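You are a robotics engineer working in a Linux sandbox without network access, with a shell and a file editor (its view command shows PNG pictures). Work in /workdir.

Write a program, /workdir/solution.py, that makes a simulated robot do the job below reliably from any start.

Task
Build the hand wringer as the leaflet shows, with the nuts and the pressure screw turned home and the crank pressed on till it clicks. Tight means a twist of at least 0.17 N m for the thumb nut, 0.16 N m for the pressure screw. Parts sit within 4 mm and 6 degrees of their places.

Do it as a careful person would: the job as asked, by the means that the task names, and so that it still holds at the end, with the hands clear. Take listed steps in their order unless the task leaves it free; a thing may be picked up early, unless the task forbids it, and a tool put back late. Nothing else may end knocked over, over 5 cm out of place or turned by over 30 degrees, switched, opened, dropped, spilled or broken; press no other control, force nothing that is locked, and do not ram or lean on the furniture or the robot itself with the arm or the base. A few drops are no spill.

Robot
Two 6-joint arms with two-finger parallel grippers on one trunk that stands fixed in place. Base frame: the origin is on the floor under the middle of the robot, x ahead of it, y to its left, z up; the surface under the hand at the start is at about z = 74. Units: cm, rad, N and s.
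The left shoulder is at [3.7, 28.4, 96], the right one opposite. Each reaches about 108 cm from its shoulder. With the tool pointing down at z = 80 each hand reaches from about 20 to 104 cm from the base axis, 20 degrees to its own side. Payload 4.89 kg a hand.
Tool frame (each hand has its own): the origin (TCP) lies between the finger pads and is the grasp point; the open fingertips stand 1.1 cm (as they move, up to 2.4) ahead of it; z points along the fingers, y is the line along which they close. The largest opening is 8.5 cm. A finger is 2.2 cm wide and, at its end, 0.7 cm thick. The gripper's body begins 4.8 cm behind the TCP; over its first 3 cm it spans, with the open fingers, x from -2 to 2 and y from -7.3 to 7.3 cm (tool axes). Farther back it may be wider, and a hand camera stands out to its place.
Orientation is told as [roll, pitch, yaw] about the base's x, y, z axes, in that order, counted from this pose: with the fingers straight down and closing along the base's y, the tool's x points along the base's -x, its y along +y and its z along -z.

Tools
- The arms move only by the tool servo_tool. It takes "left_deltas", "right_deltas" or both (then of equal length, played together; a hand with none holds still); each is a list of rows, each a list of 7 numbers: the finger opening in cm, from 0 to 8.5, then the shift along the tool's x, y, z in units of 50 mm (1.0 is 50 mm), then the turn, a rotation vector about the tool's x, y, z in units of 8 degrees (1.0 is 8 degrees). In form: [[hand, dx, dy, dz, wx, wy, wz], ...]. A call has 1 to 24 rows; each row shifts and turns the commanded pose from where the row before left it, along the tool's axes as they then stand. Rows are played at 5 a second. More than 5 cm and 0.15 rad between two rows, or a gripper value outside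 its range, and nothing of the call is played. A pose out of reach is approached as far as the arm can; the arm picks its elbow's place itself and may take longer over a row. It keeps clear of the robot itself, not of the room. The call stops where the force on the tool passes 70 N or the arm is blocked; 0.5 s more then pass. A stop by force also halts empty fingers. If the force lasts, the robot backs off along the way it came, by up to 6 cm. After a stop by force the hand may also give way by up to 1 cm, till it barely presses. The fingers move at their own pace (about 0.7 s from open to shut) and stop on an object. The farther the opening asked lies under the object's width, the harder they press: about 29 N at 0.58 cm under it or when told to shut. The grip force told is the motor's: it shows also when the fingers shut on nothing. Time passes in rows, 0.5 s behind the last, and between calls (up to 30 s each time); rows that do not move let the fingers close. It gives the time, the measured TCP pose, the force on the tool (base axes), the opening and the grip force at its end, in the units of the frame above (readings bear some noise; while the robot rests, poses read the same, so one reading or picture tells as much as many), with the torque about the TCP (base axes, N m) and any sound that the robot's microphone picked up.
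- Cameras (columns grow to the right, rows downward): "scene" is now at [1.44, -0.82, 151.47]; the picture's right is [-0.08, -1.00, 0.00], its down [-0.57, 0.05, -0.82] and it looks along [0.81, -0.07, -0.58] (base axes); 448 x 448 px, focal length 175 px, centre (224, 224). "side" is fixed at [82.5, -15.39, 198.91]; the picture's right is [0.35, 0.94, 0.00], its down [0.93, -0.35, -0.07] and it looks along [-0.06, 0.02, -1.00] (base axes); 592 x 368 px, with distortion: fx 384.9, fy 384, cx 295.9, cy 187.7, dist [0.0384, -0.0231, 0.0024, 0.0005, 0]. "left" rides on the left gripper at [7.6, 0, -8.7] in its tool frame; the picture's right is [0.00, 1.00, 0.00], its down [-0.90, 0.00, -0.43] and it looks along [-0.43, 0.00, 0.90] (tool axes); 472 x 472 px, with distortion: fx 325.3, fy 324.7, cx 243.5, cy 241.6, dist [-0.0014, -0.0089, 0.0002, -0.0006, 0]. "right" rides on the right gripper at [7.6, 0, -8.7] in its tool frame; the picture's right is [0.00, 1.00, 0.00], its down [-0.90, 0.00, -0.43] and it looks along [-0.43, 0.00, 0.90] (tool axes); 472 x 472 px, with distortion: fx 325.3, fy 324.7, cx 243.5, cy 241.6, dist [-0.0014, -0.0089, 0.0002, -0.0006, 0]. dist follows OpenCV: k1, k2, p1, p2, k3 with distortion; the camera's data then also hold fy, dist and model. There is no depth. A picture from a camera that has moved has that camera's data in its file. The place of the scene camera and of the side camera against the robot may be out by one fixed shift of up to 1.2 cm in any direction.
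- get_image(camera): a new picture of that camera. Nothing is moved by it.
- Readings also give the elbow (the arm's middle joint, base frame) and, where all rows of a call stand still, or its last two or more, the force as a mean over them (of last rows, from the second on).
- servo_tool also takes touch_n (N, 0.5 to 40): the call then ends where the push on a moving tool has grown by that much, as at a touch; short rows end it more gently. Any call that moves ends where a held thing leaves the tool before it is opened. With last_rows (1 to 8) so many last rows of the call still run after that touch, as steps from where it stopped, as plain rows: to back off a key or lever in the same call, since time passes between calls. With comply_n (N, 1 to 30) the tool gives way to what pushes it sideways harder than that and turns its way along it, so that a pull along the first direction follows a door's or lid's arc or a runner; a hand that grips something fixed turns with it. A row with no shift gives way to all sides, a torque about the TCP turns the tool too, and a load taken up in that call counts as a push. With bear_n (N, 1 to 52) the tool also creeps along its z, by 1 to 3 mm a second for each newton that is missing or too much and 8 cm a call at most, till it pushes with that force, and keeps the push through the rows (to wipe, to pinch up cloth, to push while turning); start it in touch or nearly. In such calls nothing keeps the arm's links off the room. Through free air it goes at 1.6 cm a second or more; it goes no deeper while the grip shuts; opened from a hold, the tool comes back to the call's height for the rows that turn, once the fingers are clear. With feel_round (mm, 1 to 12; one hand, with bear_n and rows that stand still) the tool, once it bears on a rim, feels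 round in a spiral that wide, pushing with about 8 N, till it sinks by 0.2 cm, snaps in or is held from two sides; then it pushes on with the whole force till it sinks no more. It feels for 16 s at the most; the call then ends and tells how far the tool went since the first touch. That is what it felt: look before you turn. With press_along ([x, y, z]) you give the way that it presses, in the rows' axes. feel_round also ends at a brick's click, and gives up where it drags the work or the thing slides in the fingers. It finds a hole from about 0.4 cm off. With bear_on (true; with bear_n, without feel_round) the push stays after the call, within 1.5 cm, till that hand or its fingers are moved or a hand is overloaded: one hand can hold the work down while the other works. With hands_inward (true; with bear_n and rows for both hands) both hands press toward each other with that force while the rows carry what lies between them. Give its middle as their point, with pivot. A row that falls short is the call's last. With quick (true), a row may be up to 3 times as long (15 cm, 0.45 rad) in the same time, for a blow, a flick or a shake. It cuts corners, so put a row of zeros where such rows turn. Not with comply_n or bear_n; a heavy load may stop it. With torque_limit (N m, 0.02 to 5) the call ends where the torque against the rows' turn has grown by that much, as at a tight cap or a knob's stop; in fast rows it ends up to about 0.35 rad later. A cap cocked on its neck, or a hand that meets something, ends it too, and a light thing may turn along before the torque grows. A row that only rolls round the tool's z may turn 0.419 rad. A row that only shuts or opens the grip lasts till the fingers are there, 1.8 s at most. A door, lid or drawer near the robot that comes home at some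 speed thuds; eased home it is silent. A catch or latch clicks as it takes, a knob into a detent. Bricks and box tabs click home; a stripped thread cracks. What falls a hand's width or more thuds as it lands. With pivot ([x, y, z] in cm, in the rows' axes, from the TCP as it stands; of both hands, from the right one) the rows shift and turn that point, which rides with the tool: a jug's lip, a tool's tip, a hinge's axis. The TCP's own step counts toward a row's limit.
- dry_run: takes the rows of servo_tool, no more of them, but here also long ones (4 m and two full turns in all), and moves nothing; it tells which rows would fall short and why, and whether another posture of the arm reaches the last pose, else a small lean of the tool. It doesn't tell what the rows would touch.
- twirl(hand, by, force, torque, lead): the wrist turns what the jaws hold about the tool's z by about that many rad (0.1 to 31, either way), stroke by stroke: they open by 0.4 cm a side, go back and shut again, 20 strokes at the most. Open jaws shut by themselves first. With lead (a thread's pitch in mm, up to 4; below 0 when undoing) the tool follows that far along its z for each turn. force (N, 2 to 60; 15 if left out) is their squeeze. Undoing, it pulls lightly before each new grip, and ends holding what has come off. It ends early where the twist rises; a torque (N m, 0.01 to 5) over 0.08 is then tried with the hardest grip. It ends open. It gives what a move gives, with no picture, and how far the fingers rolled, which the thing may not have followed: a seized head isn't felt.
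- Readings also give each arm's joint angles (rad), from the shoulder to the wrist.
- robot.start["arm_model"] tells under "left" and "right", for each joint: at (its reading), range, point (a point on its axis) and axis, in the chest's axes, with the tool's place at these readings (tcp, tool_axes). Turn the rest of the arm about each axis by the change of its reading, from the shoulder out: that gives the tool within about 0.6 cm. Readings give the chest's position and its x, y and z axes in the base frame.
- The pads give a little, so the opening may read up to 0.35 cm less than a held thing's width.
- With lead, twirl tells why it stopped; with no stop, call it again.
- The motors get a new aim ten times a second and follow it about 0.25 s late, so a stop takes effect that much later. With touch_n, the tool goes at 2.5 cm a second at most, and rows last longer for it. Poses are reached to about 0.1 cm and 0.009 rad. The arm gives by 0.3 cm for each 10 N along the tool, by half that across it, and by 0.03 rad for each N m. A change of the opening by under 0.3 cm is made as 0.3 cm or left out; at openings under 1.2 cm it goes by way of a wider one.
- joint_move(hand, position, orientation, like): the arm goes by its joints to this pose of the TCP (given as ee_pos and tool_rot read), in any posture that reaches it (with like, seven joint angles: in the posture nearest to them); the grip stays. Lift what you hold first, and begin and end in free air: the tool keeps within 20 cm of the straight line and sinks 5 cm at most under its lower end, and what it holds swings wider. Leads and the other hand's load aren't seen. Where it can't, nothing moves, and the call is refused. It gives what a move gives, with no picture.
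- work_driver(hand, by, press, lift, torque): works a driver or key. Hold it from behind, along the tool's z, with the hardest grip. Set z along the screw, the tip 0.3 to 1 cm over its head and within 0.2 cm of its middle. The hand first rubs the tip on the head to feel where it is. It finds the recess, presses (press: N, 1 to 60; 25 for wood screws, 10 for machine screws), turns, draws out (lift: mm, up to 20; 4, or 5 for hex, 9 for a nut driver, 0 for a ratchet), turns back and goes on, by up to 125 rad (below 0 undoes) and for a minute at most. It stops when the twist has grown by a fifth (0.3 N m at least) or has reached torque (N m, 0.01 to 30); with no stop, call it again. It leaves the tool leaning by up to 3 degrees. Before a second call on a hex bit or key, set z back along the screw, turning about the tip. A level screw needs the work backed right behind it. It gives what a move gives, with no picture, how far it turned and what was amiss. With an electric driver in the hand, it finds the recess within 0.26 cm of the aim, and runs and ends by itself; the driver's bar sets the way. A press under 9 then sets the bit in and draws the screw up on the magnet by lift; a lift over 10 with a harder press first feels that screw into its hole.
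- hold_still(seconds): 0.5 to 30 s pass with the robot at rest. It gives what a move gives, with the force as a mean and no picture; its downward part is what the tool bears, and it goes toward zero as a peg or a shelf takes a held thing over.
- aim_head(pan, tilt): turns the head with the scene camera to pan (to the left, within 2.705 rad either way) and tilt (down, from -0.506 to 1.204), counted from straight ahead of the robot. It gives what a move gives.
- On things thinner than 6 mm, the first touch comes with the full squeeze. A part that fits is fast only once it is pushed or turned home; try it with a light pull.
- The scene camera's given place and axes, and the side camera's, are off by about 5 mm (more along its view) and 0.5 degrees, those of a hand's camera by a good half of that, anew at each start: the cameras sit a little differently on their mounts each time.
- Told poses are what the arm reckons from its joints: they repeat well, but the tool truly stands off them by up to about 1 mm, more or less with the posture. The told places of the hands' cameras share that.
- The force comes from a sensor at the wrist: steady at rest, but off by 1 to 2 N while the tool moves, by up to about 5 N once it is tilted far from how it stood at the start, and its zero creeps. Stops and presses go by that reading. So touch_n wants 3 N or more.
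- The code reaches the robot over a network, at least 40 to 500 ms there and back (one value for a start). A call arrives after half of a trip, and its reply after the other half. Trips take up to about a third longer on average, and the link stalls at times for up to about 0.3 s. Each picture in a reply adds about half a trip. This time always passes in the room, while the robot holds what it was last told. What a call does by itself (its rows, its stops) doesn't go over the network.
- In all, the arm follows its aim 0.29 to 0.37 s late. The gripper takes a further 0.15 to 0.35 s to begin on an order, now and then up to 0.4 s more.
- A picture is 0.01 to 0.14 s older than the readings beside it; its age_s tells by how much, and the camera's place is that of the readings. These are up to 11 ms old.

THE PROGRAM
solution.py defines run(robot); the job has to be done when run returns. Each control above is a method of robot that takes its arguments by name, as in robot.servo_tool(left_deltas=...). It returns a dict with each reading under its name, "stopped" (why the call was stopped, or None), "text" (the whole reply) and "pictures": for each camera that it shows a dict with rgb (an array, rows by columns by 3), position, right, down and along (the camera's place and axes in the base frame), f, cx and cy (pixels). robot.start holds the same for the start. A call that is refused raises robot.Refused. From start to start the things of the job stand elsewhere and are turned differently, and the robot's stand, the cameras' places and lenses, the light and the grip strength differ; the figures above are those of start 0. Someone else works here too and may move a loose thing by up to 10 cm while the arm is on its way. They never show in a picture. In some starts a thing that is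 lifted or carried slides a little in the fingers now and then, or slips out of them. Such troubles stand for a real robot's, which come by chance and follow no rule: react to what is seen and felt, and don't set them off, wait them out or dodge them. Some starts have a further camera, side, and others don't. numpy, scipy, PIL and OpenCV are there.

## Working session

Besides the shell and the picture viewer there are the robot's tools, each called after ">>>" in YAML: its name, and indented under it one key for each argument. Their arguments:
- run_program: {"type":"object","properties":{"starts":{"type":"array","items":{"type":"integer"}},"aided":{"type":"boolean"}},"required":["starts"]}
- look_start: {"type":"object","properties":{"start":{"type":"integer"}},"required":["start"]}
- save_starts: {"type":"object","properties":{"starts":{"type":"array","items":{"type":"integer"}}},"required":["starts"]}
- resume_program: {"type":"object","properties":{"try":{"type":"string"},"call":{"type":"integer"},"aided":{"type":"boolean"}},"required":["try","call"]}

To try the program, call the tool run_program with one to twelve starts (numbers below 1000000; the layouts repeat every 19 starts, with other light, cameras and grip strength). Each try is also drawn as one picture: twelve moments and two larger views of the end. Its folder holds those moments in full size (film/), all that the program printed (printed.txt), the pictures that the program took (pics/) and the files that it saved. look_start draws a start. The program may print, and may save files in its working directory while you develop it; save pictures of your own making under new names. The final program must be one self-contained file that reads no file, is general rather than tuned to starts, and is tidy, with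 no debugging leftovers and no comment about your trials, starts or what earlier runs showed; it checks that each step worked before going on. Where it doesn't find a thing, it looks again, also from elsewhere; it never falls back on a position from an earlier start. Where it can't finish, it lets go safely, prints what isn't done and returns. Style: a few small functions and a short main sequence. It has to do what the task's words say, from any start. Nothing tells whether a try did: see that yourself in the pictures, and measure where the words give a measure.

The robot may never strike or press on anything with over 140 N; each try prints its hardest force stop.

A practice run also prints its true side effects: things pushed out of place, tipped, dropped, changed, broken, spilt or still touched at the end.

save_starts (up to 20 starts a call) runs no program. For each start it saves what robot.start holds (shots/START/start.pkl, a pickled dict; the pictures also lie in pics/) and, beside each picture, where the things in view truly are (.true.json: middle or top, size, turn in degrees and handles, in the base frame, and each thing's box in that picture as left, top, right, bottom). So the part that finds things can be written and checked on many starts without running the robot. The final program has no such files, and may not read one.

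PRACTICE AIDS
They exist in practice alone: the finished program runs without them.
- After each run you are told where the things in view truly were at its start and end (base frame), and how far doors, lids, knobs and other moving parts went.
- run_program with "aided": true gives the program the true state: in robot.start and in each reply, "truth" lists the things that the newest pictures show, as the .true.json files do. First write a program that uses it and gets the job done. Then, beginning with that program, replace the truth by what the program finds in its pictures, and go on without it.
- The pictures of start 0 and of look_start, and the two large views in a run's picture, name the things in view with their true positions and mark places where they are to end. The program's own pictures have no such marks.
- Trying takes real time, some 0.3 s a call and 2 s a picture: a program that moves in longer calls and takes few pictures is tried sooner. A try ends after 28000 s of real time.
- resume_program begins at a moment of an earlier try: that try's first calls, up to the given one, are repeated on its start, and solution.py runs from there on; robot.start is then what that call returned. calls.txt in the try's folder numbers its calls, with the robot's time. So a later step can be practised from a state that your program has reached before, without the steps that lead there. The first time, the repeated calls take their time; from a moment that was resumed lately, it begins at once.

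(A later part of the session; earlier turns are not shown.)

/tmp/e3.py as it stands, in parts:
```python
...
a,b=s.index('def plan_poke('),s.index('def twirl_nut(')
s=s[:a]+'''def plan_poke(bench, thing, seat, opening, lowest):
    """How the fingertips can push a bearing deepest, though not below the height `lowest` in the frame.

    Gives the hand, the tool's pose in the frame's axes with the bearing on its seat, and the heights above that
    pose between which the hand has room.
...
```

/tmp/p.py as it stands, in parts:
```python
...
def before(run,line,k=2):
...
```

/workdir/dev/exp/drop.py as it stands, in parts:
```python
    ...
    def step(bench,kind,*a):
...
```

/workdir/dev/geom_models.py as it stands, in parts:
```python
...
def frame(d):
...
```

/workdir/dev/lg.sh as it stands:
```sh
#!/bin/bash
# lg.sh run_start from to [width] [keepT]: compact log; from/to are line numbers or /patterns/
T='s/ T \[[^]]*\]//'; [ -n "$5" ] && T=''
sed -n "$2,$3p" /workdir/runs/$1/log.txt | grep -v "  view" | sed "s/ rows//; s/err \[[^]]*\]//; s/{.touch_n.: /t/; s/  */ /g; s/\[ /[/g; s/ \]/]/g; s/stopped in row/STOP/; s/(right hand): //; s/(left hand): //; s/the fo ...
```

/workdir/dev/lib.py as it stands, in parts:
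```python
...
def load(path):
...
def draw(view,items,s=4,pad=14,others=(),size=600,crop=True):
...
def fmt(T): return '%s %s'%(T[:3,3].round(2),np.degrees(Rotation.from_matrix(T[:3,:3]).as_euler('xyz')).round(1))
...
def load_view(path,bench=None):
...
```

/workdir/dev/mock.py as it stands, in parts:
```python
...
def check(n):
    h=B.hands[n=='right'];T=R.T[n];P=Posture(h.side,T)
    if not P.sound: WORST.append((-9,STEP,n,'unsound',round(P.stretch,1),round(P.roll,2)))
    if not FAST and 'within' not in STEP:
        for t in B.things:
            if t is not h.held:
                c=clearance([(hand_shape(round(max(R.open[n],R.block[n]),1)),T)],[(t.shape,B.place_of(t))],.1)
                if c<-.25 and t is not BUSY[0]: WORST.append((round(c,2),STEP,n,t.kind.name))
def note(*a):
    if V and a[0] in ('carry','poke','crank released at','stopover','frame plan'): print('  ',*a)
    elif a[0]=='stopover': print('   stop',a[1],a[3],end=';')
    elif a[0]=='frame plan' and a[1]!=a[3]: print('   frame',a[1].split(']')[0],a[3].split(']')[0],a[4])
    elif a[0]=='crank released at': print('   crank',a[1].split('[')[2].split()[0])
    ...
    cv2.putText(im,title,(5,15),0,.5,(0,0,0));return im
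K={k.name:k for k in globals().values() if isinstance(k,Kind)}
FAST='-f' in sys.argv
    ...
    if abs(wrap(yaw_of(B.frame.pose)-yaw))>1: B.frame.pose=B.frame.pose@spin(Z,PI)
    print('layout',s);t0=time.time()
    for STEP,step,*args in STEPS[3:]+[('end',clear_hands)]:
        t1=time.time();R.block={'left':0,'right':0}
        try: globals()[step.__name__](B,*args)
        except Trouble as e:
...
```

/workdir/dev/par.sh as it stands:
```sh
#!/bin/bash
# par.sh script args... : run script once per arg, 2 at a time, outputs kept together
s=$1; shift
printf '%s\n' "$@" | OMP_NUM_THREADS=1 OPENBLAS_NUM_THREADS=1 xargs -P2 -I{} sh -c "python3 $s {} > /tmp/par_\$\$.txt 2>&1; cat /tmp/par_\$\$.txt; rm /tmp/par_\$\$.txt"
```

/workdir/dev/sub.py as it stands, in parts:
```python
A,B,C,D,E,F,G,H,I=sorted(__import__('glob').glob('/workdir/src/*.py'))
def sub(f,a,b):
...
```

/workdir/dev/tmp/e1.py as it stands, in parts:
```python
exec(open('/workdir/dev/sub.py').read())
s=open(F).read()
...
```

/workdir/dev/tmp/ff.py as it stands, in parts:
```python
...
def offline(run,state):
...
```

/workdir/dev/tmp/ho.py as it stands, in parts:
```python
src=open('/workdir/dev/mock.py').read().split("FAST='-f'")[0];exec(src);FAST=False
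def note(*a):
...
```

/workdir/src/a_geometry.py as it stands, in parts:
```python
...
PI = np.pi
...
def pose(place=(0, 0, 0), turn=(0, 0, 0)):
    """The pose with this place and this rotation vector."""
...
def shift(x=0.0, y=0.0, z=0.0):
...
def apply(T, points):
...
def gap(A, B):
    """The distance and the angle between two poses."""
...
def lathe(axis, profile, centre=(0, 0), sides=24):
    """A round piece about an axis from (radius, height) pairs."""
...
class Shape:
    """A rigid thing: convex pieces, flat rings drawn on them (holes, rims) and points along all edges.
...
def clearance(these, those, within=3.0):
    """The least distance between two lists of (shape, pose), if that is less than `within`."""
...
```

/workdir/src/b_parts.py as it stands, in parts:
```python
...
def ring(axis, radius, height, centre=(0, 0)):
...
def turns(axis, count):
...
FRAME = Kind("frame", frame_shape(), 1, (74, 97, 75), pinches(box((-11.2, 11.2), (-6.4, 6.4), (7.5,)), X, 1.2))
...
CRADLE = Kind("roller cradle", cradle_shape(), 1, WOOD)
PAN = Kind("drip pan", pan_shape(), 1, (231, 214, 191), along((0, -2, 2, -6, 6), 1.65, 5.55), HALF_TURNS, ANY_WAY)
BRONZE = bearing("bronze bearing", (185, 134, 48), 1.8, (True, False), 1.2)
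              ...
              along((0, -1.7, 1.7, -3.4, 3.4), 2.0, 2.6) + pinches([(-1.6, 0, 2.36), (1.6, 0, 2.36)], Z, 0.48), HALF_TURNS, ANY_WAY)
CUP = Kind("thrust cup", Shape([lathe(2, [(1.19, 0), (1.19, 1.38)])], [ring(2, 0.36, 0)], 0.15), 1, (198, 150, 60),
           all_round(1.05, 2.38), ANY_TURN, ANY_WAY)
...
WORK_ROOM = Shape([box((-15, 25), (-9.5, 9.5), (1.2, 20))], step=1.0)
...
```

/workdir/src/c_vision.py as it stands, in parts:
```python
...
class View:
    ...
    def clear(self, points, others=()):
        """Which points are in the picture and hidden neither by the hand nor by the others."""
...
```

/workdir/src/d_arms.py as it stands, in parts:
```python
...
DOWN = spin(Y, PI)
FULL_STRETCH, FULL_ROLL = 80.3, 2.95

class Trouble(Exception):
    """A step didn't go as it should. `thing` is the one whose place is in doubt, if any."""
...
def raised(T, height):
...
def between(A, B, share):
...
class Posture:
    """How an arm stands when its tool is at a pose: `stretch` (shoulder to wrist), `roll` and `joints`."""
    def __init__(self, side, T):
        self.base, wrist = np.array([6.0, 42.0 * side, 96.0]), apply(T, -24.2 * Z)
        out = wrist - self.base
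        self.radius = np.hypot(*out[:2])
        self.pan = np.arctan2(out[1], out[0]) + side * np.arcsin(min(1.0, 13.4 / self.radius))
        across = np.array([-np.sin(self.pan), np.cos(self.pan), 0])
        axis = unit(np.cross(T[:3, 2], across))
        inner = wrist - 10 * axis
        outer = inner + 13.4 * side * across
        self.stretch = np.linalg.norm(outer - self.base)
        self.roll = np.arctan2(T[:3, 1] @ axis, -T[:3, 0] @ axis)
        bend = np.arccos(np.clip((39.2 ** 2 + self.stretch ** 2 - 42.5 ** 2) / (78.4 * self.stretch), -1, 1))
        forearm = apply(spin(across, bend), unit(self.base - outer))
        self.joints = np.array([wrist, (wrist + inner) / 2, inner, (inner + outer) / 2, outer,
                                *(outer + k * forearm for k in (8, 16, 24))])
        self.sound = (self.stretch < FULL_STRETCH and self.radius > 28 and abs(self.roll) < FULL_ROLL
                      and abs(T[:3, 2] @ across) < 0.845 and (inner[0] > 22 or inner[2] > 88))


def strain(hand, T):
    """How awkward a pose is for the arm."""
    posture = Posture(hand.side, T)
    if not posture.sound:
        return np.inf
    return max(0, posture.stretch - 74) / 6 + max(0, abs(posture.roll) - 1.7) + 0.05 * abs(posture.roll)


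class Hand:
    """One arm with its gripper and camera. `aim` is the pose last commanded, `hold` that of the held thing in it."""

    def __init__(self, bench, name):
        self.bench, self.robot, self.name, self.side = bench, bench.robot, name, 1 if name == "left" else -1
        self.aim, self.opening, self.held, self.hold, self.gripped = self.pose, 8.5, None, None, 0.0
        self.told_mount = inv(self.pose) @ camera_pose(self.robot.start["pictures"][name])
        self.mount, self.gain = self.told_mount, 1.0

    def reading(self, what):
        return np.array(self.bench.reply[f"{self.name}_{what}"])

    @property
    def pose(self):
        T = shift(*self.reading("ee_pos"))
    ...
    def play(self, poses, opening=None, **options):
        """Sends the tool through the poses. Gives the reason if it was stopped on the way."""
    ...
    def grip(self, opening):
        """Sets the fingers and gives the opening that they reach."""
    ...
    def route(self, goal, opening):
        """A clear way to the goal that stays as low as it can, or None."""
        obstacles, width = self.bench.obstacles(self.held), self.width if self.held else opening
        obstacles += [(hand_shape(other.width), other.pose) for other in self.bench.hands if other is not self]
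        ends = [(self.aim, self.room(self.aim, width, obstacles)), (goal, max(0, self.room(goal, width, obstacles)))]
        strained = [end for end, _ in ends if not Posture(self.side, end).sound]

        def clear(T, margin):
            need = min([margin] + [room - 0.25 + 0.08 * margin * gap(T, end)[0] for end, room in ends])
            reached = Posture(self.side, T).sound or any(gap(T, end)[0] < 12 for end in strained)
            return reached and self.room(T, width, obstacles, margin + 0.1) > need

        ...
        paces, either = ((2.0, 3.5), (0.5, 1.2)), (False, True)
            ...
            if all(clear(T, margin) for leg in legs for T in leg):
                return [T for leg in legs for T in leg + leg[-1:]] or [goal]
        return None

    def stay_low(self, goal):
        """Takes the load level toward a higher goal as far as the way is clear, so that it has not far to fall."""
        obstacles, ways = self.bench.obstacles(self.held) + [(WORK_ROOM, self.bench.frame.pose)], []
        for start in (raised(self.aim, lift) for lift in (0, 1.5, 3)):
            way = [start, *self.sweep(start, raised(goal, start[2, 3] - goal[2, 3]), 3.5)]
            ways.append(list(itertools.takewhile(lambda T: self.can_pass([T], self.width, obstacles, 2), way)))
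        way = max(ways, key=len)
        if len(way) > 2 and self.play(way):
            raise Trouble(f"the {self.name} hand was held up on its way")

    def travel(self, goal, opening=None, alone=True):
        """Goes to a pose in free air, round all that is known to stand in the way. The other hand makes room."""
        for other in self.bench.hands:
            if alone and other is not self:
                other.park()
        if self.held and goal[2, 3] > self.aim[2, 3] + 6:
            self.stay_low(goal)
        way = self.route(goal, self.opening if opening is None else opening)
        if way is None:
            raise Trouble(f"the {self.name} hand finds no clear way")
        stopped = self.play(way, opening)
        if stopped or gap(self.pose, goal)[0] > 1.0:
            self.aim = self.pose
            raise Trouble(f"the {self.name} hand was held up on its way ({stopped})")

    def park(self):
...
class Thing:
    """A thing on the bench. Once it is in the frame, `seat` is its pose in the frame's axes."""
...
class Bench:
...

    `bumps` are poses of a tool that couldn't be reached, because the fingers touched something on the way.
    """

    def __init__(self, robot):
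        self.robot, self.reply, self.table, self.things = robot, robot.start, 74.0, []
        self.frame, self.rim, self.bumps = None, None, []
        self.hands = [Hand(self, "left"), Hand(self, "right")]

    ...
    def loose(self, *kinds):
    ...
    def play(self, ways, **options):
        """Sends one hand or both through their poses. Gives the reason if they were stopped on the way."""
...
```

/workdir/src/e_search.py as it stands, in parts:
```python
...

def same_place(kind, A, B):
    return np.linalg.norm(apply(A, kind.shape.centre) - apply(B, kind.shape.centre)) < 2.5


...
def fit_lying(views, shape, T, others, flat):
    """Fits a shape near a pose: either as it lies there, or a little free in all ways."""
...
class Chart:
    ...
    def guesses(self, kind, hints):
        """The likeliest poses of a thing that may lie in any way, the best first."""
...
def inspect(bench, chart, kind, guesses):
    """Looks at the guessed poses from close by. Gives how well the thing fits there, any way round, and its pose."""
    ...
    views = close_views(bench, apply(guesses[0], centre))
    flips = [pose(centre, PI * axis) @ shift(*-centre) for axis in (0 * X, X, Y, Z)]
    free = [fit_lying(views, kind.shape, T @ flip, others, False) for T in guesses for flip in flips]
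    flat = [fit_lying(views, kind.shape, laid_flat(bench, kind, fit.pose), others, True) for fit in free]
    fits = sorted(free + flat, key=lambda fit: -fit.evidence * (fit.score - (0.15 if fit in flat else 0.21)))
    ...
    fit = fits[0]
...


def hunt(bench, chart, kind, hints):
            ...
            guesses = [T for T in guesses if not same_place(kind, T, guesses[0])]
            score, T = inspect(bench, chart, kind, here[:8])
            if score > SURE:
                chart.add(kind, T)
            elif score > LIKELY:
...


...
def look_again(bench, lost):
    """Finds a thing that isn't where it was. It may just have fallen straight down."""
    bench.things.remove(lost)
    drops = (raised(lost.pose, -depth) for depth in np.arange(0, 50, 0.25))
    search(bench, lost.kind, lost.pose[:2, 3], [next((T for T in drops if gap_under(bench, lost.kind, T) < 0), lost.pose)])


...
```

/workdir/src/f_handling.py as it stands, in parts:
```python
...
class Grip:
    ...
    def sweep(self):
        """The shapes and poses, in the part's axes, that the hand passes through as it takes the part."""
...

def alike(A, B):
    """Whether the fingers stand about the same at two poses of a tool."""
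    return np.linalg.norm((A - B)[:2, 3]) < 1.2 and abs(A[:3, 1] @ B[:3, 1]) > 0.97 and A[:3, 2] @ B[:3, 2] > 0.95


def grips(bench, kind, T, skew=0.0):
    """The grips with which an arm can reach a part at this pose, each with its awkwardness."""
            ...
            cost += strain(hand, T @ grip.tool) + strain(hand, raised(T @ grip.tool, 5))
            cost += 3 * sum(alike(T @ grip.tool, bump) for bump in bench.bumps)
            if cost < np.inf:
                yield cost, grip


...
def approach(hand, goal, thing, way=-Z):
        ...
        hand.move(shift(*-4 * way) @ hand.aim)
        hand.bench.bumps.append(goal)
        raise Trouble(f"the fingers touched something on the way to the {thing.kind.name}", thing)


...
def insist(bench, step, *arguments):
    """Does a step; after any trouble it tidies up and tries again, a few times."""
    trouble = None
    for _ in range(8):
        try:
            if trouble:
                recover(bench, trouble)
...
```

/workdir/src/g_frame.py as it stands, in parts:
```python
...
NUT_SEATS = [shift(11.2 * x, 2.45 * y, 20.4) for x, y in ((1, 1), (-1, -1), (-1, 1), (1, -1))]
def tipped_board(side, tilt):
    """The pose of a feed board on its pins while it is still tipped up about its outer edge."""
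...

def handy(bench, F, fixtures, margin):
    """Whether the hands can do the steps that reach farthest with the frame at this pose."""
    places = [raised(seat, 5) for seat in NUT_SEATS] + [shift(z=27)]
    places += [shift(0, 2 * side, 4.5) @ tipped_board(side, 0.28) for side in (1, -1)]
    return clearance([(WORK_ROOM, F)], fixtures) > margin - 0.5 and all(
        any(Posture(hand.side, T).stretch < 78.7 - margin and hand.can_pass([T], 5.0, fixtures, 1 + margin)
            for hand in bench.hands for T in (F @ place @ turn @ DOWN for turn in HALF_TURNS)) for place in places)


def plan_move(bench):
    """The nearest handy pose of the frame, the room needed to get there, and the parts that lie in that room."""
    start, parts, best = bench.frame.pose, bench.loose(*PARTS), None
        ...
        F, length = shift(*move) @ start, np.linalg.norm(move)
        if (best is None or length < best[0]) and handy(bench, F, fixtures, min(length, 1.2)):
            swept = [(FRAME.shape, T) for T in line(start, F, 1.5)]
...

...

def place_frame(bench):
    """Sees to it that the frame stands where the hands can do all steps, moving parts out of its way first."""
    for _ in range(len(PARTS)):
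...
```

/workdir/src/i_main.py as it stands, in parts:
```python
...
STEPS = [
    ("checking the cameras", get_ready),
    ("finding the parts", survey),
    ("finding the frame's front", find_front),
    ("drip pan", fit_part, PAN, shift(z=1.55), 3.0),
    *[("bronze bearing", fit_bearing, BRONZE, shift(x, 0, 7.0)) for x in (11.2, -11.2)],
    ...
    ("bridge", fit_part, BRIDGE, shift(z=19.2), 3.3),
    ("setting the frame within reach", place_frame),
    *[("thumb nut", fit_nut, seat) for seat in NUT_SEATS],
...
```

View /workdir/dev/tmp/o.png

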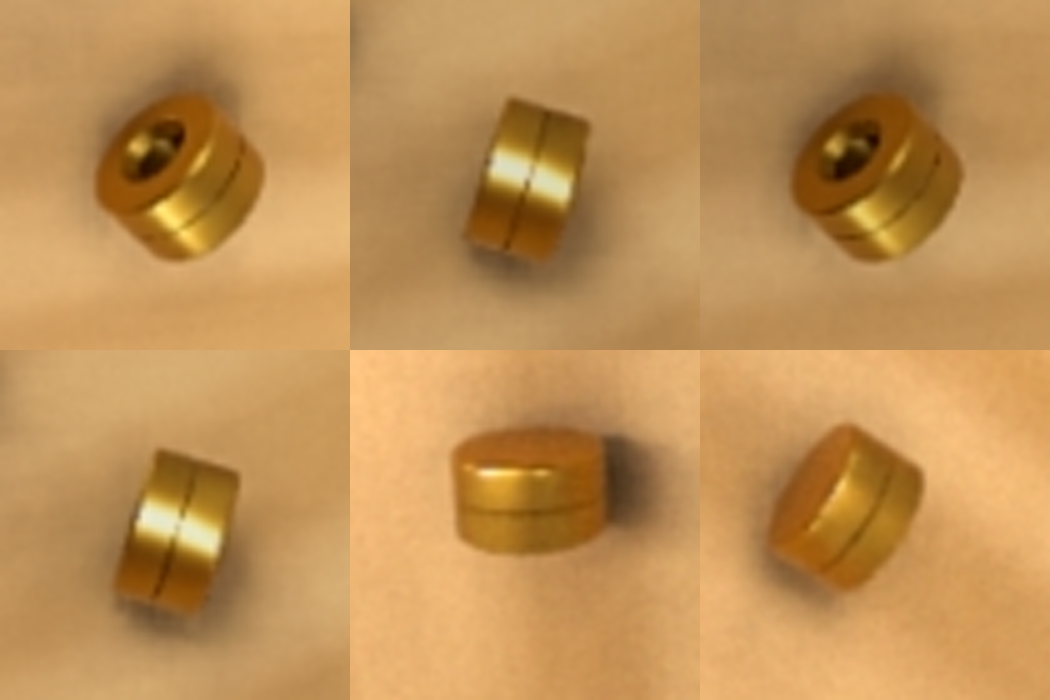

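```bash
cd /workdir; cp -r src src_bak_ctx10; cat dev/sub.py; cat > dev/tmp/ed.py <<'E'
exec(open('/workdir/dev/sub.py').read())
sub(D,'''                      and abs(T[:3, 2] @ across) < 0.845 and (inner[0] > 22 or inner[2] > 88))
''','''                      and abs(T[:3, 2] @ across) < 0.845 and (inner[0] > 22 or inner[2] > 88)
                      and np.linalg.norm(self.joints[:, :2] - np.multiply(PARKED_SHOULDER, (1, -side)), axis=1).min() > 17)


def alike(A, B):
    """Whether the fingers stand about the same at two poses of a tool, whatever their heights."""
    return np.linalg.norm((A - B)[:2, 3]) < 1.2 and abs(A[:3, 1] @ B[:3, 1]) > 0.97 and A[:3, 2] @ B[:3, 2] > 0.95
''')
sub(D,'FULL_STRETCH, FULL_ROLL = 80.3, 2.95','FULL_STRETCH, FULL_ROLL, PARKED_SHOULDER = 80.3, 2.95, (14, 31)')
sub(D,'''    """How awkward a pose is for the arm."""
    posture = Posture(hand.side, T)
    if not posture.sound:
        return np.inf
    return max(0, posture.stretch - 74) / 6 + max(0, abs(posture.roll) - 1.7) + 0.05 * abs(posture.roll)
''','''    """How awkward a pose is for the arm, the more so if it has failed to get there before."""
    posture, failures = Posture(hand.side, T), sum(alike(T, goal) for goal in hand.missed)
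    if not posture.sound or failures > 1:
        return np.inf
    return max(0, posture.stretch - 74) / 6 + max(0, abs(posture.roll) - 1.7) + 0.05 * abs(posture.roll) + 1.4 * failures
''')
sub(D,'''    """One arm with its gripper and camera. `aim` is the pose last commanded, `hold` that of the held thing in it."""
''','''    """One arm with its gripper and camera.

    `aim` is the pose last commanded, `hold` that of the held thing in it. `missed` are the poses that it has failed to
    reach in the present step.
    """
''')
sub(D,"        self.mount, self.gain = self.told_mount, 1.0\n","        self.mount, self.gain, self.missed = self.told_mount, 1.0, []\n")
sub(D,'''                return [T for leg in legs for T in leg + leg[-1:]] or [goal]
        return None
''','''                return [T for leg in legs for T in leg + leg[-1:]] or [goal]
        return self.detour(goal, lambda T: clear(T, 1.5)) or self.detour(goal, lambda T: clear(T, 0.5))

    def detour(self, goal, clear):
        """A roundabout way, found by growing branches from both ends toward random poses till two meet; or None."""
        chance, trees = np.random.default_rng(0), [[[self.aim]], [[goal]]]
        for attempt in range(600):
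            size, on_the_way = chance.random(), between(self.aim, goal, np.clip(chance.uniform(-0.5, 1.5), 0, 1))
            target = shift(*size * chance.normal((0, 0, 8), 20)) @ on_the_way @ pose(turn=size * chance.normal(0, 0.25, 3))
            for tree in trees[::(-1) ** attempt]:
                branch = min(tree, key=lambda branch: np.linalg.norm((branch[-1] - target) * (12, 12, 12, 1)))
                way = self.sweep(branch[-1], target, 1.2)
                free = list(itertools.takewhile(clear, way))
                tree += [branch + free[:k + 1] for k in range(len(free))[::-4]][::-1]
                target = (branch + free)[-1]
            if len(free) == len(way) and sum(gap(trees[0][-1][-1], trees[1][-1][-1])) < 0.01:
                return self.shortened(trees[0][-1] + trees[1][-1][::-1], clear)
        return None

    def shortened(self, poses, clear):
        """The way through the poses, cut short wherever a straight leg is clear."""
        for k in range(len(poses) - 1, 0, -1):
            leg = self.sweep(poses[0], poses[k], 1.2)
            if k == 1 or all(map(clear, leg)):
                return leg + leg[-1:] + self.shortened(poses[k:], clear)
        return []
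''')
sub(D,'''        if way is None:
            raise Trouble(f"the {self.name} hand finds no clear way")
        stopped = self.play(way, opening)
        if stopped or gap(self.pose, goal)[0] > 1.0:
            self.aim = self.pose
            raise Trouble(f"the {self.name} hand was held up on its way ({stopped})")
''','''        if not way or self.play(way, opening) or gap(self.pose, goal)[0] > 1.0:
            self.aim = self.pose
            self.missed.append(goal)
            raise Trouble(f"the {self.name} hand " + ("was held up on its way" if way else "finds no clear way"))
''')
sub(D,'''    `bumps` are poses of a tool that couldn't be reached, because the fingers touched something on the way.
''','''    `lost` are things as they were believed to lie, till something went wrong with them there.
''')
sub(D,"self.frame, self.rim, self.bumps = None","self.frame, self.rim, self.lost = None")
sub(F,'''def alike(A, B):
    """Whether the fingers stand about the same at two poses of a tool."""
    return np.linalg.norm((A - B)[:2, 3]) < 1.2 and abs(A[:3, 1] @ B[:3, 1]) > 0.97 and A[:3, 2] @ B[:3, 2] > 0.95


''','')
sub(F,"            cost += 3 * sum(alike(T @ grip.tool, bump) for bump in bench.bumps)\n","")
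sub(F,"        hand.bench.bumps.append(goal)\n","        for either in hand.bench.hands:\n            either.missed.append(goal)\n")
sub(F,'''    trouble = None
    for _ in range(8):''','''    trouble = None
    for hand in bench.hands:
        hand.missed = []
    for _ in range(10):''')
# search
sub(E,'''    flips = [pose(centre, PI * axis) @ shift(*-centre) for axis in (0 * X, X, Y, Z)]
    free = [fit_lying(views, kind.shape, T @ flip, others, False) for T in guesses for flip in flips]
''','''    starts = [T @ pose(centre, PI * axis) @ shift(*-centre) for T in guesses for axis in (0 * X, X, Y, Z)]
    if kind.shape.radius < 3.5:
        place = shift(*apply(guesses[0], centre)[:2], bench.table)
        starts += [place @ turn @ rest for rest in kind.rests for turn in turns(Z, 16)]
    free = [fit_lying(views, kind.shape, T, others, False) for T in starts]
''')
sub(E,'''            score, T = inspect(bench, chart, kind, here[:8])
''','''            score, T = inspect(bench, chart, kind, here[:8])
            score -= 0.1 * sum(lost.kind is kind and same_place(kind, lost.pose, T, 0.8) for lost in bench.lost)
''')
sub(E,'''def same_place(kind, A, B):
    return np.linalg.norm(apply(A, kind.shape.centre) - apply(B, kind.shape.centre)) < 2.5
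''','''def same_place(kind, A, B, within=2.5):
    return np.linalg.norm(apply(A, kind.shape.centre) - apply(B, kind.shape.centre)) < within
''')
sub(E,'''    bench.things.remove(lost)
    drops''','''    bench.things.remove(lost)
    bench.lost.append(lost)
    drops''')
# frame
sub(G,'''def handy(bench, F, fixtures, margin):
    """Whether the hands can do the steps that reach farthest with the frame at this pose."""
    places = [raised(seat, 5) for seat in NUT_SEATS] + [shift(z=27)]
    places += [shift(0, 2 * side, 4.5) @ tipped_board(side, 0.28) for side in (1, -1)]
    return clearance([(WORK_ROOM, F)], fixtures) > margin - 0.5 and all(''','''FIRST_STEPS = FRAME.shape, [shift(z=15)]
LAST_STEPS = WORK_ROOM, [shift(z=27), *(raised(seat, 5) for seat in NUT_SEATS),
                         *(shift(0, 2 * side, 4.5) @ tipped_board(side, 0.28) for side in (1, -1))]


def handy(bench, F, needs, fixtures, margin):
    """Whether the frame at this pose meets the needs of some steps: a room to be free, and places to be reached."""
    room, places = needs
    return clearance([(room, F)], fixtures) > margin - 0.5 and all(''')
sub(G,"def plan_move(bench):","def plan_move(bench, needs):")
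sub(G,"handy(bench, F, fixtures, min(length, 1.2))","handy(bench, F, needs, fixtures, min(length, 1.2))")
sub(G,'''def place_frame(bench):
    """Sees to it that the frame stands where the hands can do all steps, moving parts out of its way first."""''','''def place_frame(bench, needs):
    """Sees to it that the frame stands where the next steps need it, moving parts out of its way first."""''')
sub(G,"plan_move(bench)\n","plan_move(bench, needs)\n")
sub(I,'''    ("drip pan",''','''    ("setting the frame within reach", place_frame, FIRST_STEPS),
    ("drip pan",''')
sub(I,'''    ("setting the frame within reach", place_frame),''','''    ("making room for the last parts", place_frame, LAST_STEPS),''')
E
python3 dev/tmp/ed.py; grep -n "bumps" src/*.py dev/lib.py dev/mock.py
```

```text
A,B,C,D,E,F,G,H,I=sorted(__import__('glob').glob('/workdir/src/*.py'))
def sub(f,a,b):
    s=open(f).read();assert s.count(a)==1,(f,a,s.count(a));open(f,'w').write(s.replace(a,b))
```

```bash
cd /workdir; cat > dev/tmp/ed.py <<'E'
exec(open('/workdir/dev/sub.py').read())
s=open(D).read();a=s.index("            for tree in trees[::(-1) ** attempt]:");b=s.index("        return None\n\n    def shortened")
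s=s[:a]+'''            for end in attempt % 2, 1 - attempt % 2:
                branch = min(trees[end], key=lambda branch: np.linalg.norm((branch[-1] - target) * (12, 12, 12, 1)))
                grown[end] = branch + list(itertools.takewhile(clear, self.sweep(branch[-1], target, 1.2)))
                trees[end] += [grown[end][:count] for count in range(len(grown[end]), len(branch), -4)]
                target = grown[end][-1]
            if sum(gap(grown[0][-1], grown[1][-1])) < 0.01:
                note("detour", self.name, attempt)  # dev
                return self.shortened(grown[0] + grown[1][::-1], clear)
'''+s[b:]
s=s.replace("chance, trees = np.random.default_rng(0), [[[self.aim]], [[goal]]]","chance, trees, grown = np.random.default_rng(0), [[[self.aim]], [[goal]]], {}")
open(D,'w').write(s)
M='/workdir/dev/mock.py'
sub(M,"    elif a[0]=='stopover'","    elif a[0]=='detour': print('   detour',STEP,*a[1:],end=';')\n    elif a[0]=='stopover'")
sub(M,"    print('layout',s);t0=time.time()\n    for STEP,step,*args in STEPS[3:]","""    first=3
    if os.environ.get('STATE'):
        run,k,first=os.environ['STATE'].split();first=int(first);d=pickle.load(open('/workdir/runs/%s/state_%s.pk'%(run,k),'rb'));B.things=[];B.rim=d['rim']
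        for n,T,seat in d['things']: B.things.append(Thing(K[n],T));B.things[-1].seat=seat
        B.frame=B.loose(FRAME)[0]
    if os.environ.get('MOVE'):
        rng=np.random.default_rng(s+100*int(os.environ['MOVE']));c=B.frame.pose[:3,3]*(1,1,0)
        dx,dy,da=rng.uniform(-3,5),rng.uniform(-6,6),rng.uniform(-.08,.08);W=pose(c+(dx,dy,0),da*Z)@shift(*-c)
        for t in B.things: t.pose=W@t.pose
        B.rim=np.float32(apply(W,np.c_[B.rim,np.zeros(4)])[:,:2]);print('moved',round(dx,1),round(dy,1),round(da,2),fmt(B.frame.pose))
    print('layout',s);t0=time.time()
    for STEP,step,*args in STEPS[first:int(os.environ.get('LAST',99))]""")
sub(M,"        try: globals()[step.__name__](B,*args)","        try: insist(B,fresh,globals()[step.__name__],*args)")
sub(M,"K={k.name","def fresh(b,step,*a):\n    R.block={'left':0,'right':0};step(b,*a)\nK={k.name")
sub(M,"if not FAST and 'within' not in STEP:","if not FAST and 'within' not in STEP and 'room' not in STEP:")
E
python3 dev/tmp/ed.py
export OMP_NUM_THREADS=1
(STATE="034_start48 3 4" LAST=5 timeout 250 python3 dev/mock.py 10; STATE="034_start48 3 3" LAST=16 timeout 300 python3 dev/mock.py 10) > /tmp/a.txt 2>&1 &
(STATE="034_start41 21 22" timeout 250 python3 dev/mock.py 3) > /tmp/b.txt 2>&1; wait; cat /tmp/a.txt /tmp/b.txt
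```

```text
layout 10
   sim 54 calls 16 pics 4 cpu 2
layout 10
   frame [88.83 -5.81 73.99 [ 86.83 -13.81  73.99 ['crank', 'bronze bearing']
   stop crank (0.2, 0);   stop bronze bearing (0, 0);   stop leaf spring (0, 0);   sim 870 calls 313 pics 83 cpu 20
layout 3
   detour feed board right 159;   crank -80.2
   sim 155 calls 50 pics 13 cpu 13
```

```bash
cd /workdir; python3 - <<'E'
exec(open('/workdir/dev/sub.py').read())
M='/workdir/dev/mock.py'
sub(M,"    print('layout',s);t0","""    if os.environ.get('DX'):
        W=shift(float(os.environ['DX']));first=4;print('DX',os.environ['DX'])
        for t in B.things: t.pose=W@t.pose
        B.rim=B.rim+np.float32(W[:2,3])
    print('layout',s);t0""")
E
export OMP_NUM_THREADS=1
(for d in 0 1 2 3; do DX=$d LAST=16 timeout 130 python3 dev/mock.py 10; done) > /tmp/a.txt 2>&1 &
(for d in 0.5 1.5 2.5 4; do DX=$d LAST=16 timeout 130 python3 dev/mock.py 10; done) > /tmp/b.txt 2>&1; wait; cat /tmp/a.txt /tmp/b.txt
```

```text
DX 0
layout 10
   hit (-9, 'leaf spring', 'left', 'unsound', np.float64(80.3), np.float64(1.34))
   sim 751 calls 276 pics 76 cpu 16
DX 1
layout 10
   detour drip pan right 189;   stop leaf spring (0, 0);   sim 792 calls 293 pics 81 cpu 23
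DX 2
layout 10
   stop drip pan (0, 0);   stop leaf spring (0, 0);   hit (-9, 'top roller', 'left', 'unsound', np.float64(80.4), np.float64(1.2))
   sim 821 calls 304 pics 84 cpu 26
DX 0.5
layout 10
   detour drip pan right 37;   stop leaf spring (0, 0);   hit (-9, 'leaf spring', 'left', 'unsound', np.float64(80.4), np.float64(-1.86))
   sim 791 calls 294 pics 81 cpu 29
DX 1.5
layout 10
   stop drip pan (0, 0);   stop leaf spring (0, 0);   sim 824 calls 304 pics 84 cpu 21
DX 2.5
layout 10
   stop drip pan (0, 0);   detour drip pan right 39;   stop leaf spring (0, 0);   hit (-9, 'drip pan', 'right', 'unsound', np.float64(80.3), np.float64(1.78))
   sim 819 calls 304 pics 84 cpu 32
```

```bash
cd /workdir; python3 - <<'E'
exec(open('/workdir/dev/sub.py').read())
sub(G,'''FIRST_STEPS = FRAME.shape, [shift(z=15)]
LAST_STEPS = WORK_ROOM, [shift(z=27), *(raised(seat, 5) for seat in NUT_SEATS),
                         *(shift(0, 2 * side, 4.5) @ tipped_board(side, 0.28) for side in (1, -1))]
''','''FIRST_STEPS = FRAME.shape, FULL_STRETCH, [shift(z=4.5)]
LAST_STEPS = WORK_ROOM, 78.7, [shift(z=27), *(raised(seat, 5) for seat in NUT_SEATS),
                               *(shift(0, 2 * side, 4.5) @ tipped_board(side, 0.28) for side in (1, -1))]
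''')
sub(G,'''meets the needs of some steps: a room to be free, and places to be reached."""
    room, places = needs''','''meets the needs of some steps: a free room, and places within an arm's stretch."""
    room, stretch, places = needs''')
sub(G,".stretch < 78.7 - margin",".stretch < stretch - margin")
sub('/workdir/dev/mock.py',"first=4;print('DX'","print('DX'")
E
export OMP_NUM_THREADS=1
(for d in 0 3 6; do DX=$d timeout 190 python3 dev/mock.py 10; done) > /tmp/a.txt 2>&1 &
(for d in 1.5 4.5; do DX=$d timeout 190 python3 dev/mock.py 10; done; DX=4 timeout 190 python3 dev/mock.py 0) > /tmp/b.txt 2>&1; wait; cat /tmp/a.txt /tmp/b.txt
```

```text
DX 0
layout 10
   frame [88.63 -5.77 73.93 [ 72.63 -13.77  73.93 ['thumb nut', 'thumb nut', 'thumb nut', 'thumb nut']
   stop thumb nut (0, 0);   stop thumb nut (0, 0);   stop thumb nut (0, 0);   stop thumb nut (0, 0);   stop pressure screw (-0.4, 0);   slow pressure screw 39
   crank -80.2
   hit (-9, 'leaf spring', 'left', 'unsound', np.float64(80.3), np.float64(1.34))
   sim 2023 calls 502 pics 127 cpu 75
DX 3
layout 10
   frame [91.63 -5.77 73.93 [89.63 -9.77 73.93 ['crank', 'bronze bearing']
   stop crank (0.2, 0);   stop bronze bearing (0, 0);   stop leaf spring (0, 0);   frame [89.63 -9.77 73.93 [ 73.63 -17.77  73.93 ['thumb nut', 'thumb nut', 'thumb nut', 'thumb nut']
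   stop thumb nut (0, 0);   stop thumb nut (0, 0);   stop thumb nut (0, 0);   stop thumb nut (0, 0);   stop pressure screw (-0.4, 0);   slow pressure screw 40
   crank -80.2
   hit (-9, 'bridge', 'left', 'unsound', np.float64(80.3), np.float64(1.3))
   sim 2211 calls 556 pics 136 cpu 75
DX 6
layout 10
   frame [94.63 -5.77 73.93 [88.63 -7.77 73.93 ['thumb nut', 'thumb nut', 'bronze bearing']
   stop thumb nut (0, 0);   stop thumb nut (0, 0);   stop bronze bearing (0, 0);   stop leaf spring (0, 0);   frame [88.63 -7.77 73.93 [ 72.63 -13.77  73.93 ['thumb nut', 'thumb nut', 'thumb nut']
   stop thumb nut (0, 0);   stop thumb nut (0, 0);   stop thumb nut (0, 0);   stop pressure screw (-0.6, 0);   slow pressure screw 33
   crank -80.2
   hit (-9, 'leaf spring', 'left', 'unsound', np.float64(80.5), np.float64(-1.89))
   sim 2151 calls 543 pics 136 cpu 73
DX 1.5
layout 10
   frame [90.13 -5.77 73.93 [88.13 -5.77 73.93 ['bronze bearing']
   stop bronze bearing (0, 0);   frame [88.13 -5.77 73.93 [ 72.13 -13.77  73.93 ['thumb nut', 'thumb nut', 'thumb nut', 'thumb nut']
   stop thumb nut (0, 0);   stop thumb nut (0, 0);   stop thumb nut (0, 0);   stop thumb nut (0, 0);   stop thumb nut (0, 0);   slow thumb nut 17
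   stop pressure screw (-0.4, 0);   slow pressure screw 34
   crank -80.2
   sim 2130 calls 533 pics 133 cpu 87
DX 4.5
layout 10
   frame [93.13 -5.77 73.93 [ 91.13 -13.77  73.93 ['crank', 'bronze bearing']
   stop crank (0.2, 0);   stop bronze bearing (0, 0);   stop leaf spring (0, 0);   frame [ 91.13 -13.77  73.93 [ 73.13 -15.77  73.93 ['thumb nut', 'thumb nut', 'thumb nut', 'thumb nut']
   stop thumb nut (0, 0);   stop thumb nut (0, 0);   stop thumb nut (0, 0);   stop thumb nut (-0.2, 0);   stop thumb nut (0, 0);   slow thumb nut 17
   stop pressure screw (-0.4, 0);   slow pressure screw 33
   crank -80.2
   hit (-9, 'leaf spring', 'right', 'unsound', np.float64(80.4), np.float64(-1.53))
   sim 2247 calls 580 pics 143 cpu 83
DX 4
layout 0
   stop leaf spring (0, 0);   frame [ 91.98 -12.01  74.09 [ 71.98 -12.01  74.09 ['thumb nut', 'thumb nut', 'pressure screw']
   stop thumb nut (0, 0);   stop thumb nut (0, 0);   stop pressure screw (-0.4, 0);   crank -80.2
   sim 2057 calls 512 pics 126 cpu 43
```

```bash
cd /workdir; cat > dev/tmp/cup.py <<'E'
exec(open('/workdir/dev/tmp/ff.py').read().split("if __name__")[0])
b=offline('034_start38',13)
b.things.remove(b.loose(CUP)[0])
note=print;show=lambda *a,**k:None
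for ns,g in (((119,120),pose((63.55,-35.32,74.85),Rotation.from_euler('xyz',[34.3,-34.5,170],degrees=True).as_rotvec())),((127,128),pose((63.56,-35.38,75.38),Rotation.from_euler('xyz',[-133.5,-50.6,-18],degrees=True).as_rotvec()))):
    close_views=lambda *a:[load_view('/workdir/runs/034_start38/views/%03d.pk'%n,b) for n in ns]
    t0=time.time();s,T=inspect(b,None,CUP,[g]);print(round(s,2),fmt(T),apply(T,CUP.shape.centre).round(1),T[:3,2].round(2),time.time()-t0)
E
python3 dev/tmp/cup.py | cut -c1-400; (for m in 1 2; do MOVE=$m dev/par.sh "dev/mock.py" $(seq 0 18); done > dev/tmp/mocks.txt 2>&1 &)
```

```text
close look True 0.58 42 [ 64.25 -35.46  75.16] [  90.    -0.  -135.4] like 0.72 True [(0.28, 45, [0.6, -0.6, -0.5]), (0.26, 45, [-0.7, 0.5, -0.5]), (0.36, 48, [0.1, 0.3, 1.0]), (0.62, 41, [0.0, 1.0, 0.0]), (0.34, 57, [0.1, 0.0, -1.0]), (0.31, 50, [-0.0, 0.0, 1.0]), (0.58, 42, [0.0, 1.0, 0.0]), (0.31, 58, [0.0, 0.0, -1.0])]
0.58 [ 64.25 -35.46  75.16] [  90.    -0.  -135.4] [ 63.8 -35.   75.2] [-0.7   0.71  0.  ] 3.7947723865509033
close look True 0.55 43 [ 64.26 -35.46  75.16] [  90.     0.  -135.2] like 0.73 True [(0.27, 55, [0.8, -0.6, -0.3]), (0.32, 48, [0.8, 0.4, 0.4]), (0.3, 47, [-0.8, -0.5, 0.3]), (0.33, 56, [-0.7, 0.4, -0.5]), (0.37, 48, [-0.3, -0.1, 0.9]), (0.6, 42, [-0.0, 1.0, 0.0]), (0.34, 58, [0.1, -0.0, -1.0]), (0.31, 50, [-0.0, -0.0, 1.0])]
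0.55 [ 64.26 -35.46  75.16] [  90.     0.  -135.2] [ 63.8 -35.   75.2] [-0.7   0.71  0.  ] 3.566096067428589
```

```bash
cd /workdir; cat > dev/tmp/cup2.py <<'E'
exec(open('/workdir/dev/tmp/ff.py').read().split("if __name__")[0])
b=offline('034_start38',13)
E_=lambda p,e:pose(p,Rotation.from_euler('xyz',e,degrees=True).as_rotvec())
ims=[]
for run,ns,T in (('034_start38',(119,120),E_((64.25,-35.46,75.16),(90,0,-135.4))),('034_start38',(127,128),E_((64.25,-35.46,75.16),(90,0,-135.4))),('034_start44',(106,107),E_((50.85,-16.85,75.19),(-94.3,-29.9,92.9)))):
    views=[load_view('/workdir/runs/%s/views/%03d.pk'%(run,n),b) for n in ns]
    c=CUP.shape.centre
    for r in (.36,.45,.52,.58,.64):
        sh=Shape([lathe(2, [(1.19, 0), (1.19, 1.38)])], [ring(2,r,0)], 0.15)
        fs=[fit_lying(views,sh,T@pose(c,a*X)@shift(*-c),[],False) for a in (0,PI)]
        print(ns,r,[(round(f.score,2),round(f.evidence),round(f.evidence*(f.score-.21),1)) for f in fs])
        if r==.58: ims+=[cv2.resize(draw(views[0],[(sh,f.pose)],s=8),(300,300)) for f in fs]
cv2.imwrite('dev/tmp/o.png',np.vstack([np.hstack(ims[k::2]) for k in (0,1)]))
E
python3 dev/tmp/cup2.py
```

```text
(119, 120) 0.36 [(np.float64(0.62), 40, np.float64(16.7)), (np.float64(0.56), 46, np.float64(16.2))]
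(119, 120) 0.45 [(np.float64(0.62), 41, np.float64(16.7)), (np.float64(0.55), 47, np.float64(16.1))]
(119, 120) 0.52 [(np.float64(0.62), 41, np.float64(16.8)), (np.float64(0.57), 54, np.float64(19.2))]
(119, 120) 0.58 [(np.float64(0.61), 42, np.float64(16.7)), (np.float64(0.59), 55, np.float64(21.2))]
(119, 120) 0.64 [(np.float64(0.61), 42, np.float64(16.8)), (np.float64(0.6), 51, np.float64(20.0))]
(127, 128) 0.36 [(np.float64(0.6), 41, np.float64(16.0)), (np.float64(0.55), 51, np.float64(17.5))]
(127, 128) 0.45 [(np.float64(0.59), 41, np.float64(15.8)), (np.float64(0.54), 48, np.float64(15.7))]
(127, 128) 0.52 [(np.float64(0.6), 42, np.float64(16.0)), (np.float64(0.55), 49, np.float64(16.8))]
(127, 128) 0.58 [(np.float64(0.59), 43, np.float64(16.2)), (np.float64(0.58), 56, np.float64(20.8))]
(127, 128) 0.64 [(np.float64(0.59), 42, np.float64(16.2)), (np.float64(0.58), 52, np.float64(19.3))]
(106, 107) 0.36 [(np.float64(0.66), 44, np.float64(20.1)), (np.float64(0.59), 50, np.float64(19.3))]
(106, 107) 0.45 [(np.float64(0.66), 44, np.float64(20.1)), (np.float64(0.58), 52, np.float64(19.1))]
(106, 107) 0.52 [(np.float64(0.66), 44, np.float64(20.1)), (np.float64(0.56), 53, np.float64(18.8))]
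(106, 107) 0.58 [(np.float64(0.66), 44, np.float64(20.1)), (np.float64(0.55), 55, np.float64(18.5))]
(106, 107) 0.64 [(np.float64(0.66), 44, np.float64(20.1)), (np.float64(0.53), 56, np.float64(18.0))]
```

View /workdir/dev/tmp/o.png

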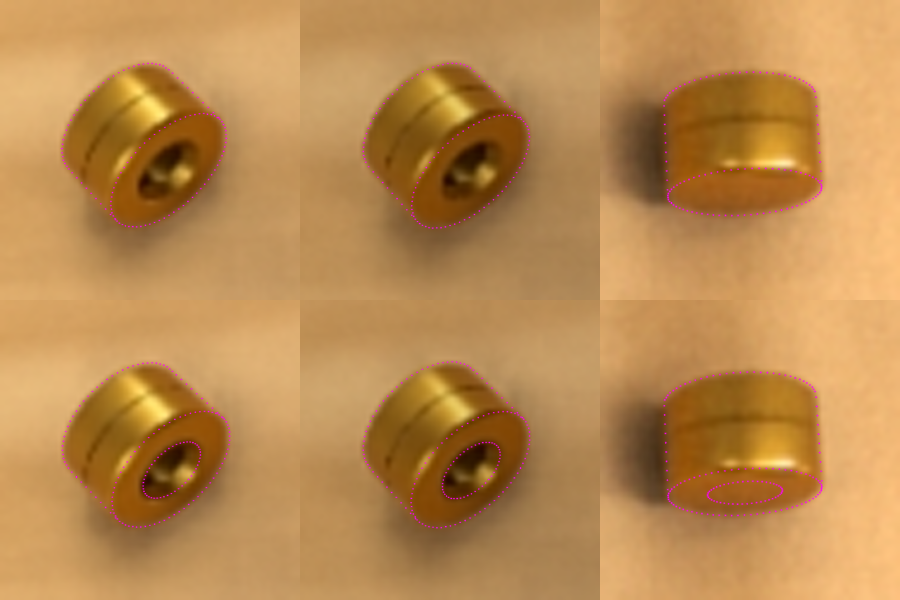

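```bash
cd /workdir; python3 - <<'E'
exec(open('/workdir/dev/sub.py').read())
sub(B,"[ring(2, 0.36, 0)], 0.15), 1, (198","[ring(2, 0.58, 0)], 0.15), 1, (198")
E
python3 dev/tmp/pokes.py 34 | tail -40; dev/lg.sh 034_start46 1 '$' 200 | grep -B22 -A25 "TROUBLE" | cut -c1-190
```

```text
 press 6.86 [-2.7 -0.5 9.2]
 598.5 r 2 at [60.42 -21.65 90.39] F [-4.1 -0.5 16.5] open 2.28/2.17 grip 2 
 press 6.05 [-3.7 -2.2 15.1]
 600.5 r 2 at [60.35 -21.65 89.3] F [-6.2 0.5 15.] open 2.00/2.17 grip 9 
 press 4.96 [-5.8 -1.2 13.6]
 601.8 r 2 at [60.37 -21.6 88.5] F [-8.4 1.1 20.3] open 2.00/2.17 grip 9 
 press 4.16 [-8. -0.6 18.9]
 603.8 r 2 at [60.46 -21.62 87.37] F [-2.8 2.6 15.6] open 2.28/2.17 grip 0 
 press 3.03 [-2.4 0.9 14.2]
 606.2 r 2 at [60.38 -21.59 86.24] F [-7.5 2.5 13.9] open 1.96/2.17 grip 22 
 press 1.9 [-7.1 0.8 12.5]
 607.5 r 2 at [60.61 -21.57 86.03] F [-2.6 -0.8 35.5] open 2.39/2.17 grip 18 
 press 1.69 [-2.2 -2.5 34.1]
 608.8 r 2 at [60.61 -21.55 85.97] F [-7.1 -4. 53.2] open 2.39/2.17 grip 18 
 press 1.63 [-6.7 -5.7 51.8]
 610.1 r 2 at [60.59 -21.52 85.83] F [-9.2 -4.9 57.9] open 2.39/2.17 grip 18 
 press 1.49 [-8.8 -6.6 56.5]
 612.0 r 3 at [60.4 -21.69 86.42] F [-0.9 1.9 0.8] open 2.23/2.17 grip 0 STOP 3 the held thing left the tool; the commanded 
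 613.8 r 3 at [60.4 -21.7 86.45] F [-0.8 1.9 0.6] open 2.76/2.70 grip 0 
sight bronze bearing [-0.011 -0.017 0.017 0.001 0.001 0.] 0.18 4 [60.48 -22.79 82.42] [-0.000e+00 1.000e-01 -1.769e+02] ends 0.18 3
TRUTH [('wringer frame', [71.6, -22.2, 84.9], -177.0, 0), ('bronze bearing', [49.9, -4.1, 74.9], 94.0, 0), ('bronze bearing', [60.4, -22.8, 82.6], -177.0, 4)]
 618.2 r 9 at [60.43 -21.56 98.63] F [-0.5 2.2 0.6] open 2.76/2.70 grip 0 
TROUBLE the bronze bearing doesn't come to rest where it should 618.2
 620.7 r 8 at [74.29 -18.95 107.2] F [-0.7 1. 0.5] open 8.51/8.50 grip 0 
 624.7 r 7 at [56.27 -20.04 107.05] F [0.2 1.1 0.4] open 8.51/8.50 grip 0 
frame 0.48 [71.67 -22.24 73.94] [1.00e-01 2.00e-01 -1.77e+02]
poke right 2.17 [11.2 -1.22 10.42] [180. -57.3 90.] 1.5 0.0
 630.9 r 9 at [60.39 -21.53 98.66] F [-0.4 1.6 1.3] open 2.76/2.70 grip 0 
sight frame [0.013 0.075 0.049 0.001 0. 0.002] 0.48 289 [71.69 -22.17 73.99] [1.000e-01 2.000e-01 -1.769e+02] ends 0.46 213
 638.3 r 24 t5} at [60.38 -21.53 87.02] F [-1. 2.2 1.1] open 2.76/2.70 grip 0 
 639.4 r 1 t5} at [60.37 -21.54 86.52] F [-0.6 2.5 1.5] open 2.76/2.70 grip 0 
 641.4 r 3 at [60.37 -21.54 86.52] F [-0.6 2.3 1.6] open 2.16/2.17 grip 0 
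 642.7 r 2 at [60.37 -21.52 85.53] F [-0.9 2.3 1.8] open 2.16/2.17 grip 0 
 press 1.16 [-0.3 0. 0.2]
 644.2 r 2 at [60.44 -21.5 84.99] F [-2.6 0. 12.8] open 2.16/2.17 grip 0 
 press 0.62 [-2. -2.3 11.2]
 645.5 r 2 at [60.43 -21.51 84.45] F [-2.8 -0.1 15.6] open 2.16/2.17 grip 0 
 press 0.08 [-2.2 -2.4 14.]
 646.9 r 2 at [60.42 -21.48 84.4] F [-1.8 -1.1 22.7] open 2.16/2.17 grip 0 
 press 0.03 [-1.2 -3.4 21.1]
 648.2 r 2 at [60.38 -21.5 85.34] F [-0.6 2.1 0.3] open 2.16/2.17 grip 0 
 650.1 r 3 at [60.39 -21.5 85.35] F [-0.5 2.1 0.2] open 2.76/2.70 grip 0 
sight bronze bearing [0.038 -0.009 0.034 0.001 0.002 -0.004] 0.48 3 [60.51 -22.8 80.97] [0. 0. -177.2] ends 0.48 2
TRUTH [('wringer frame', [71.6, -22.2, 84.9], -177.0, 0), ('bronze bearing', [49.9, -4.1, 74.9], 94.0, 0), ('bronze bearing', [60.4, -22.7, 81.9], -177.0, 1)]
 654.5 r 9 at [60.46 -21.5 98.67] F [-0.6 1.9 1.1] open 2.76/2.70 grip 0 
=== saved 5 time 654.5
===== 5 bronze bearing cpu 105
carry bronze bearing right -0.4 [0. 0. 1.2] [82.84 -22.19 95.59] [-179.8 22.8 -86.9]Traceback (most recent call last):
  File "/workdir/dev/tmp/pokes.py", line 7, in <module>
    if l.startswith('====='): name=l.split()[2][:3]
                                   ~~~~~~~~~^^^
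IndexError: list index out of range
```

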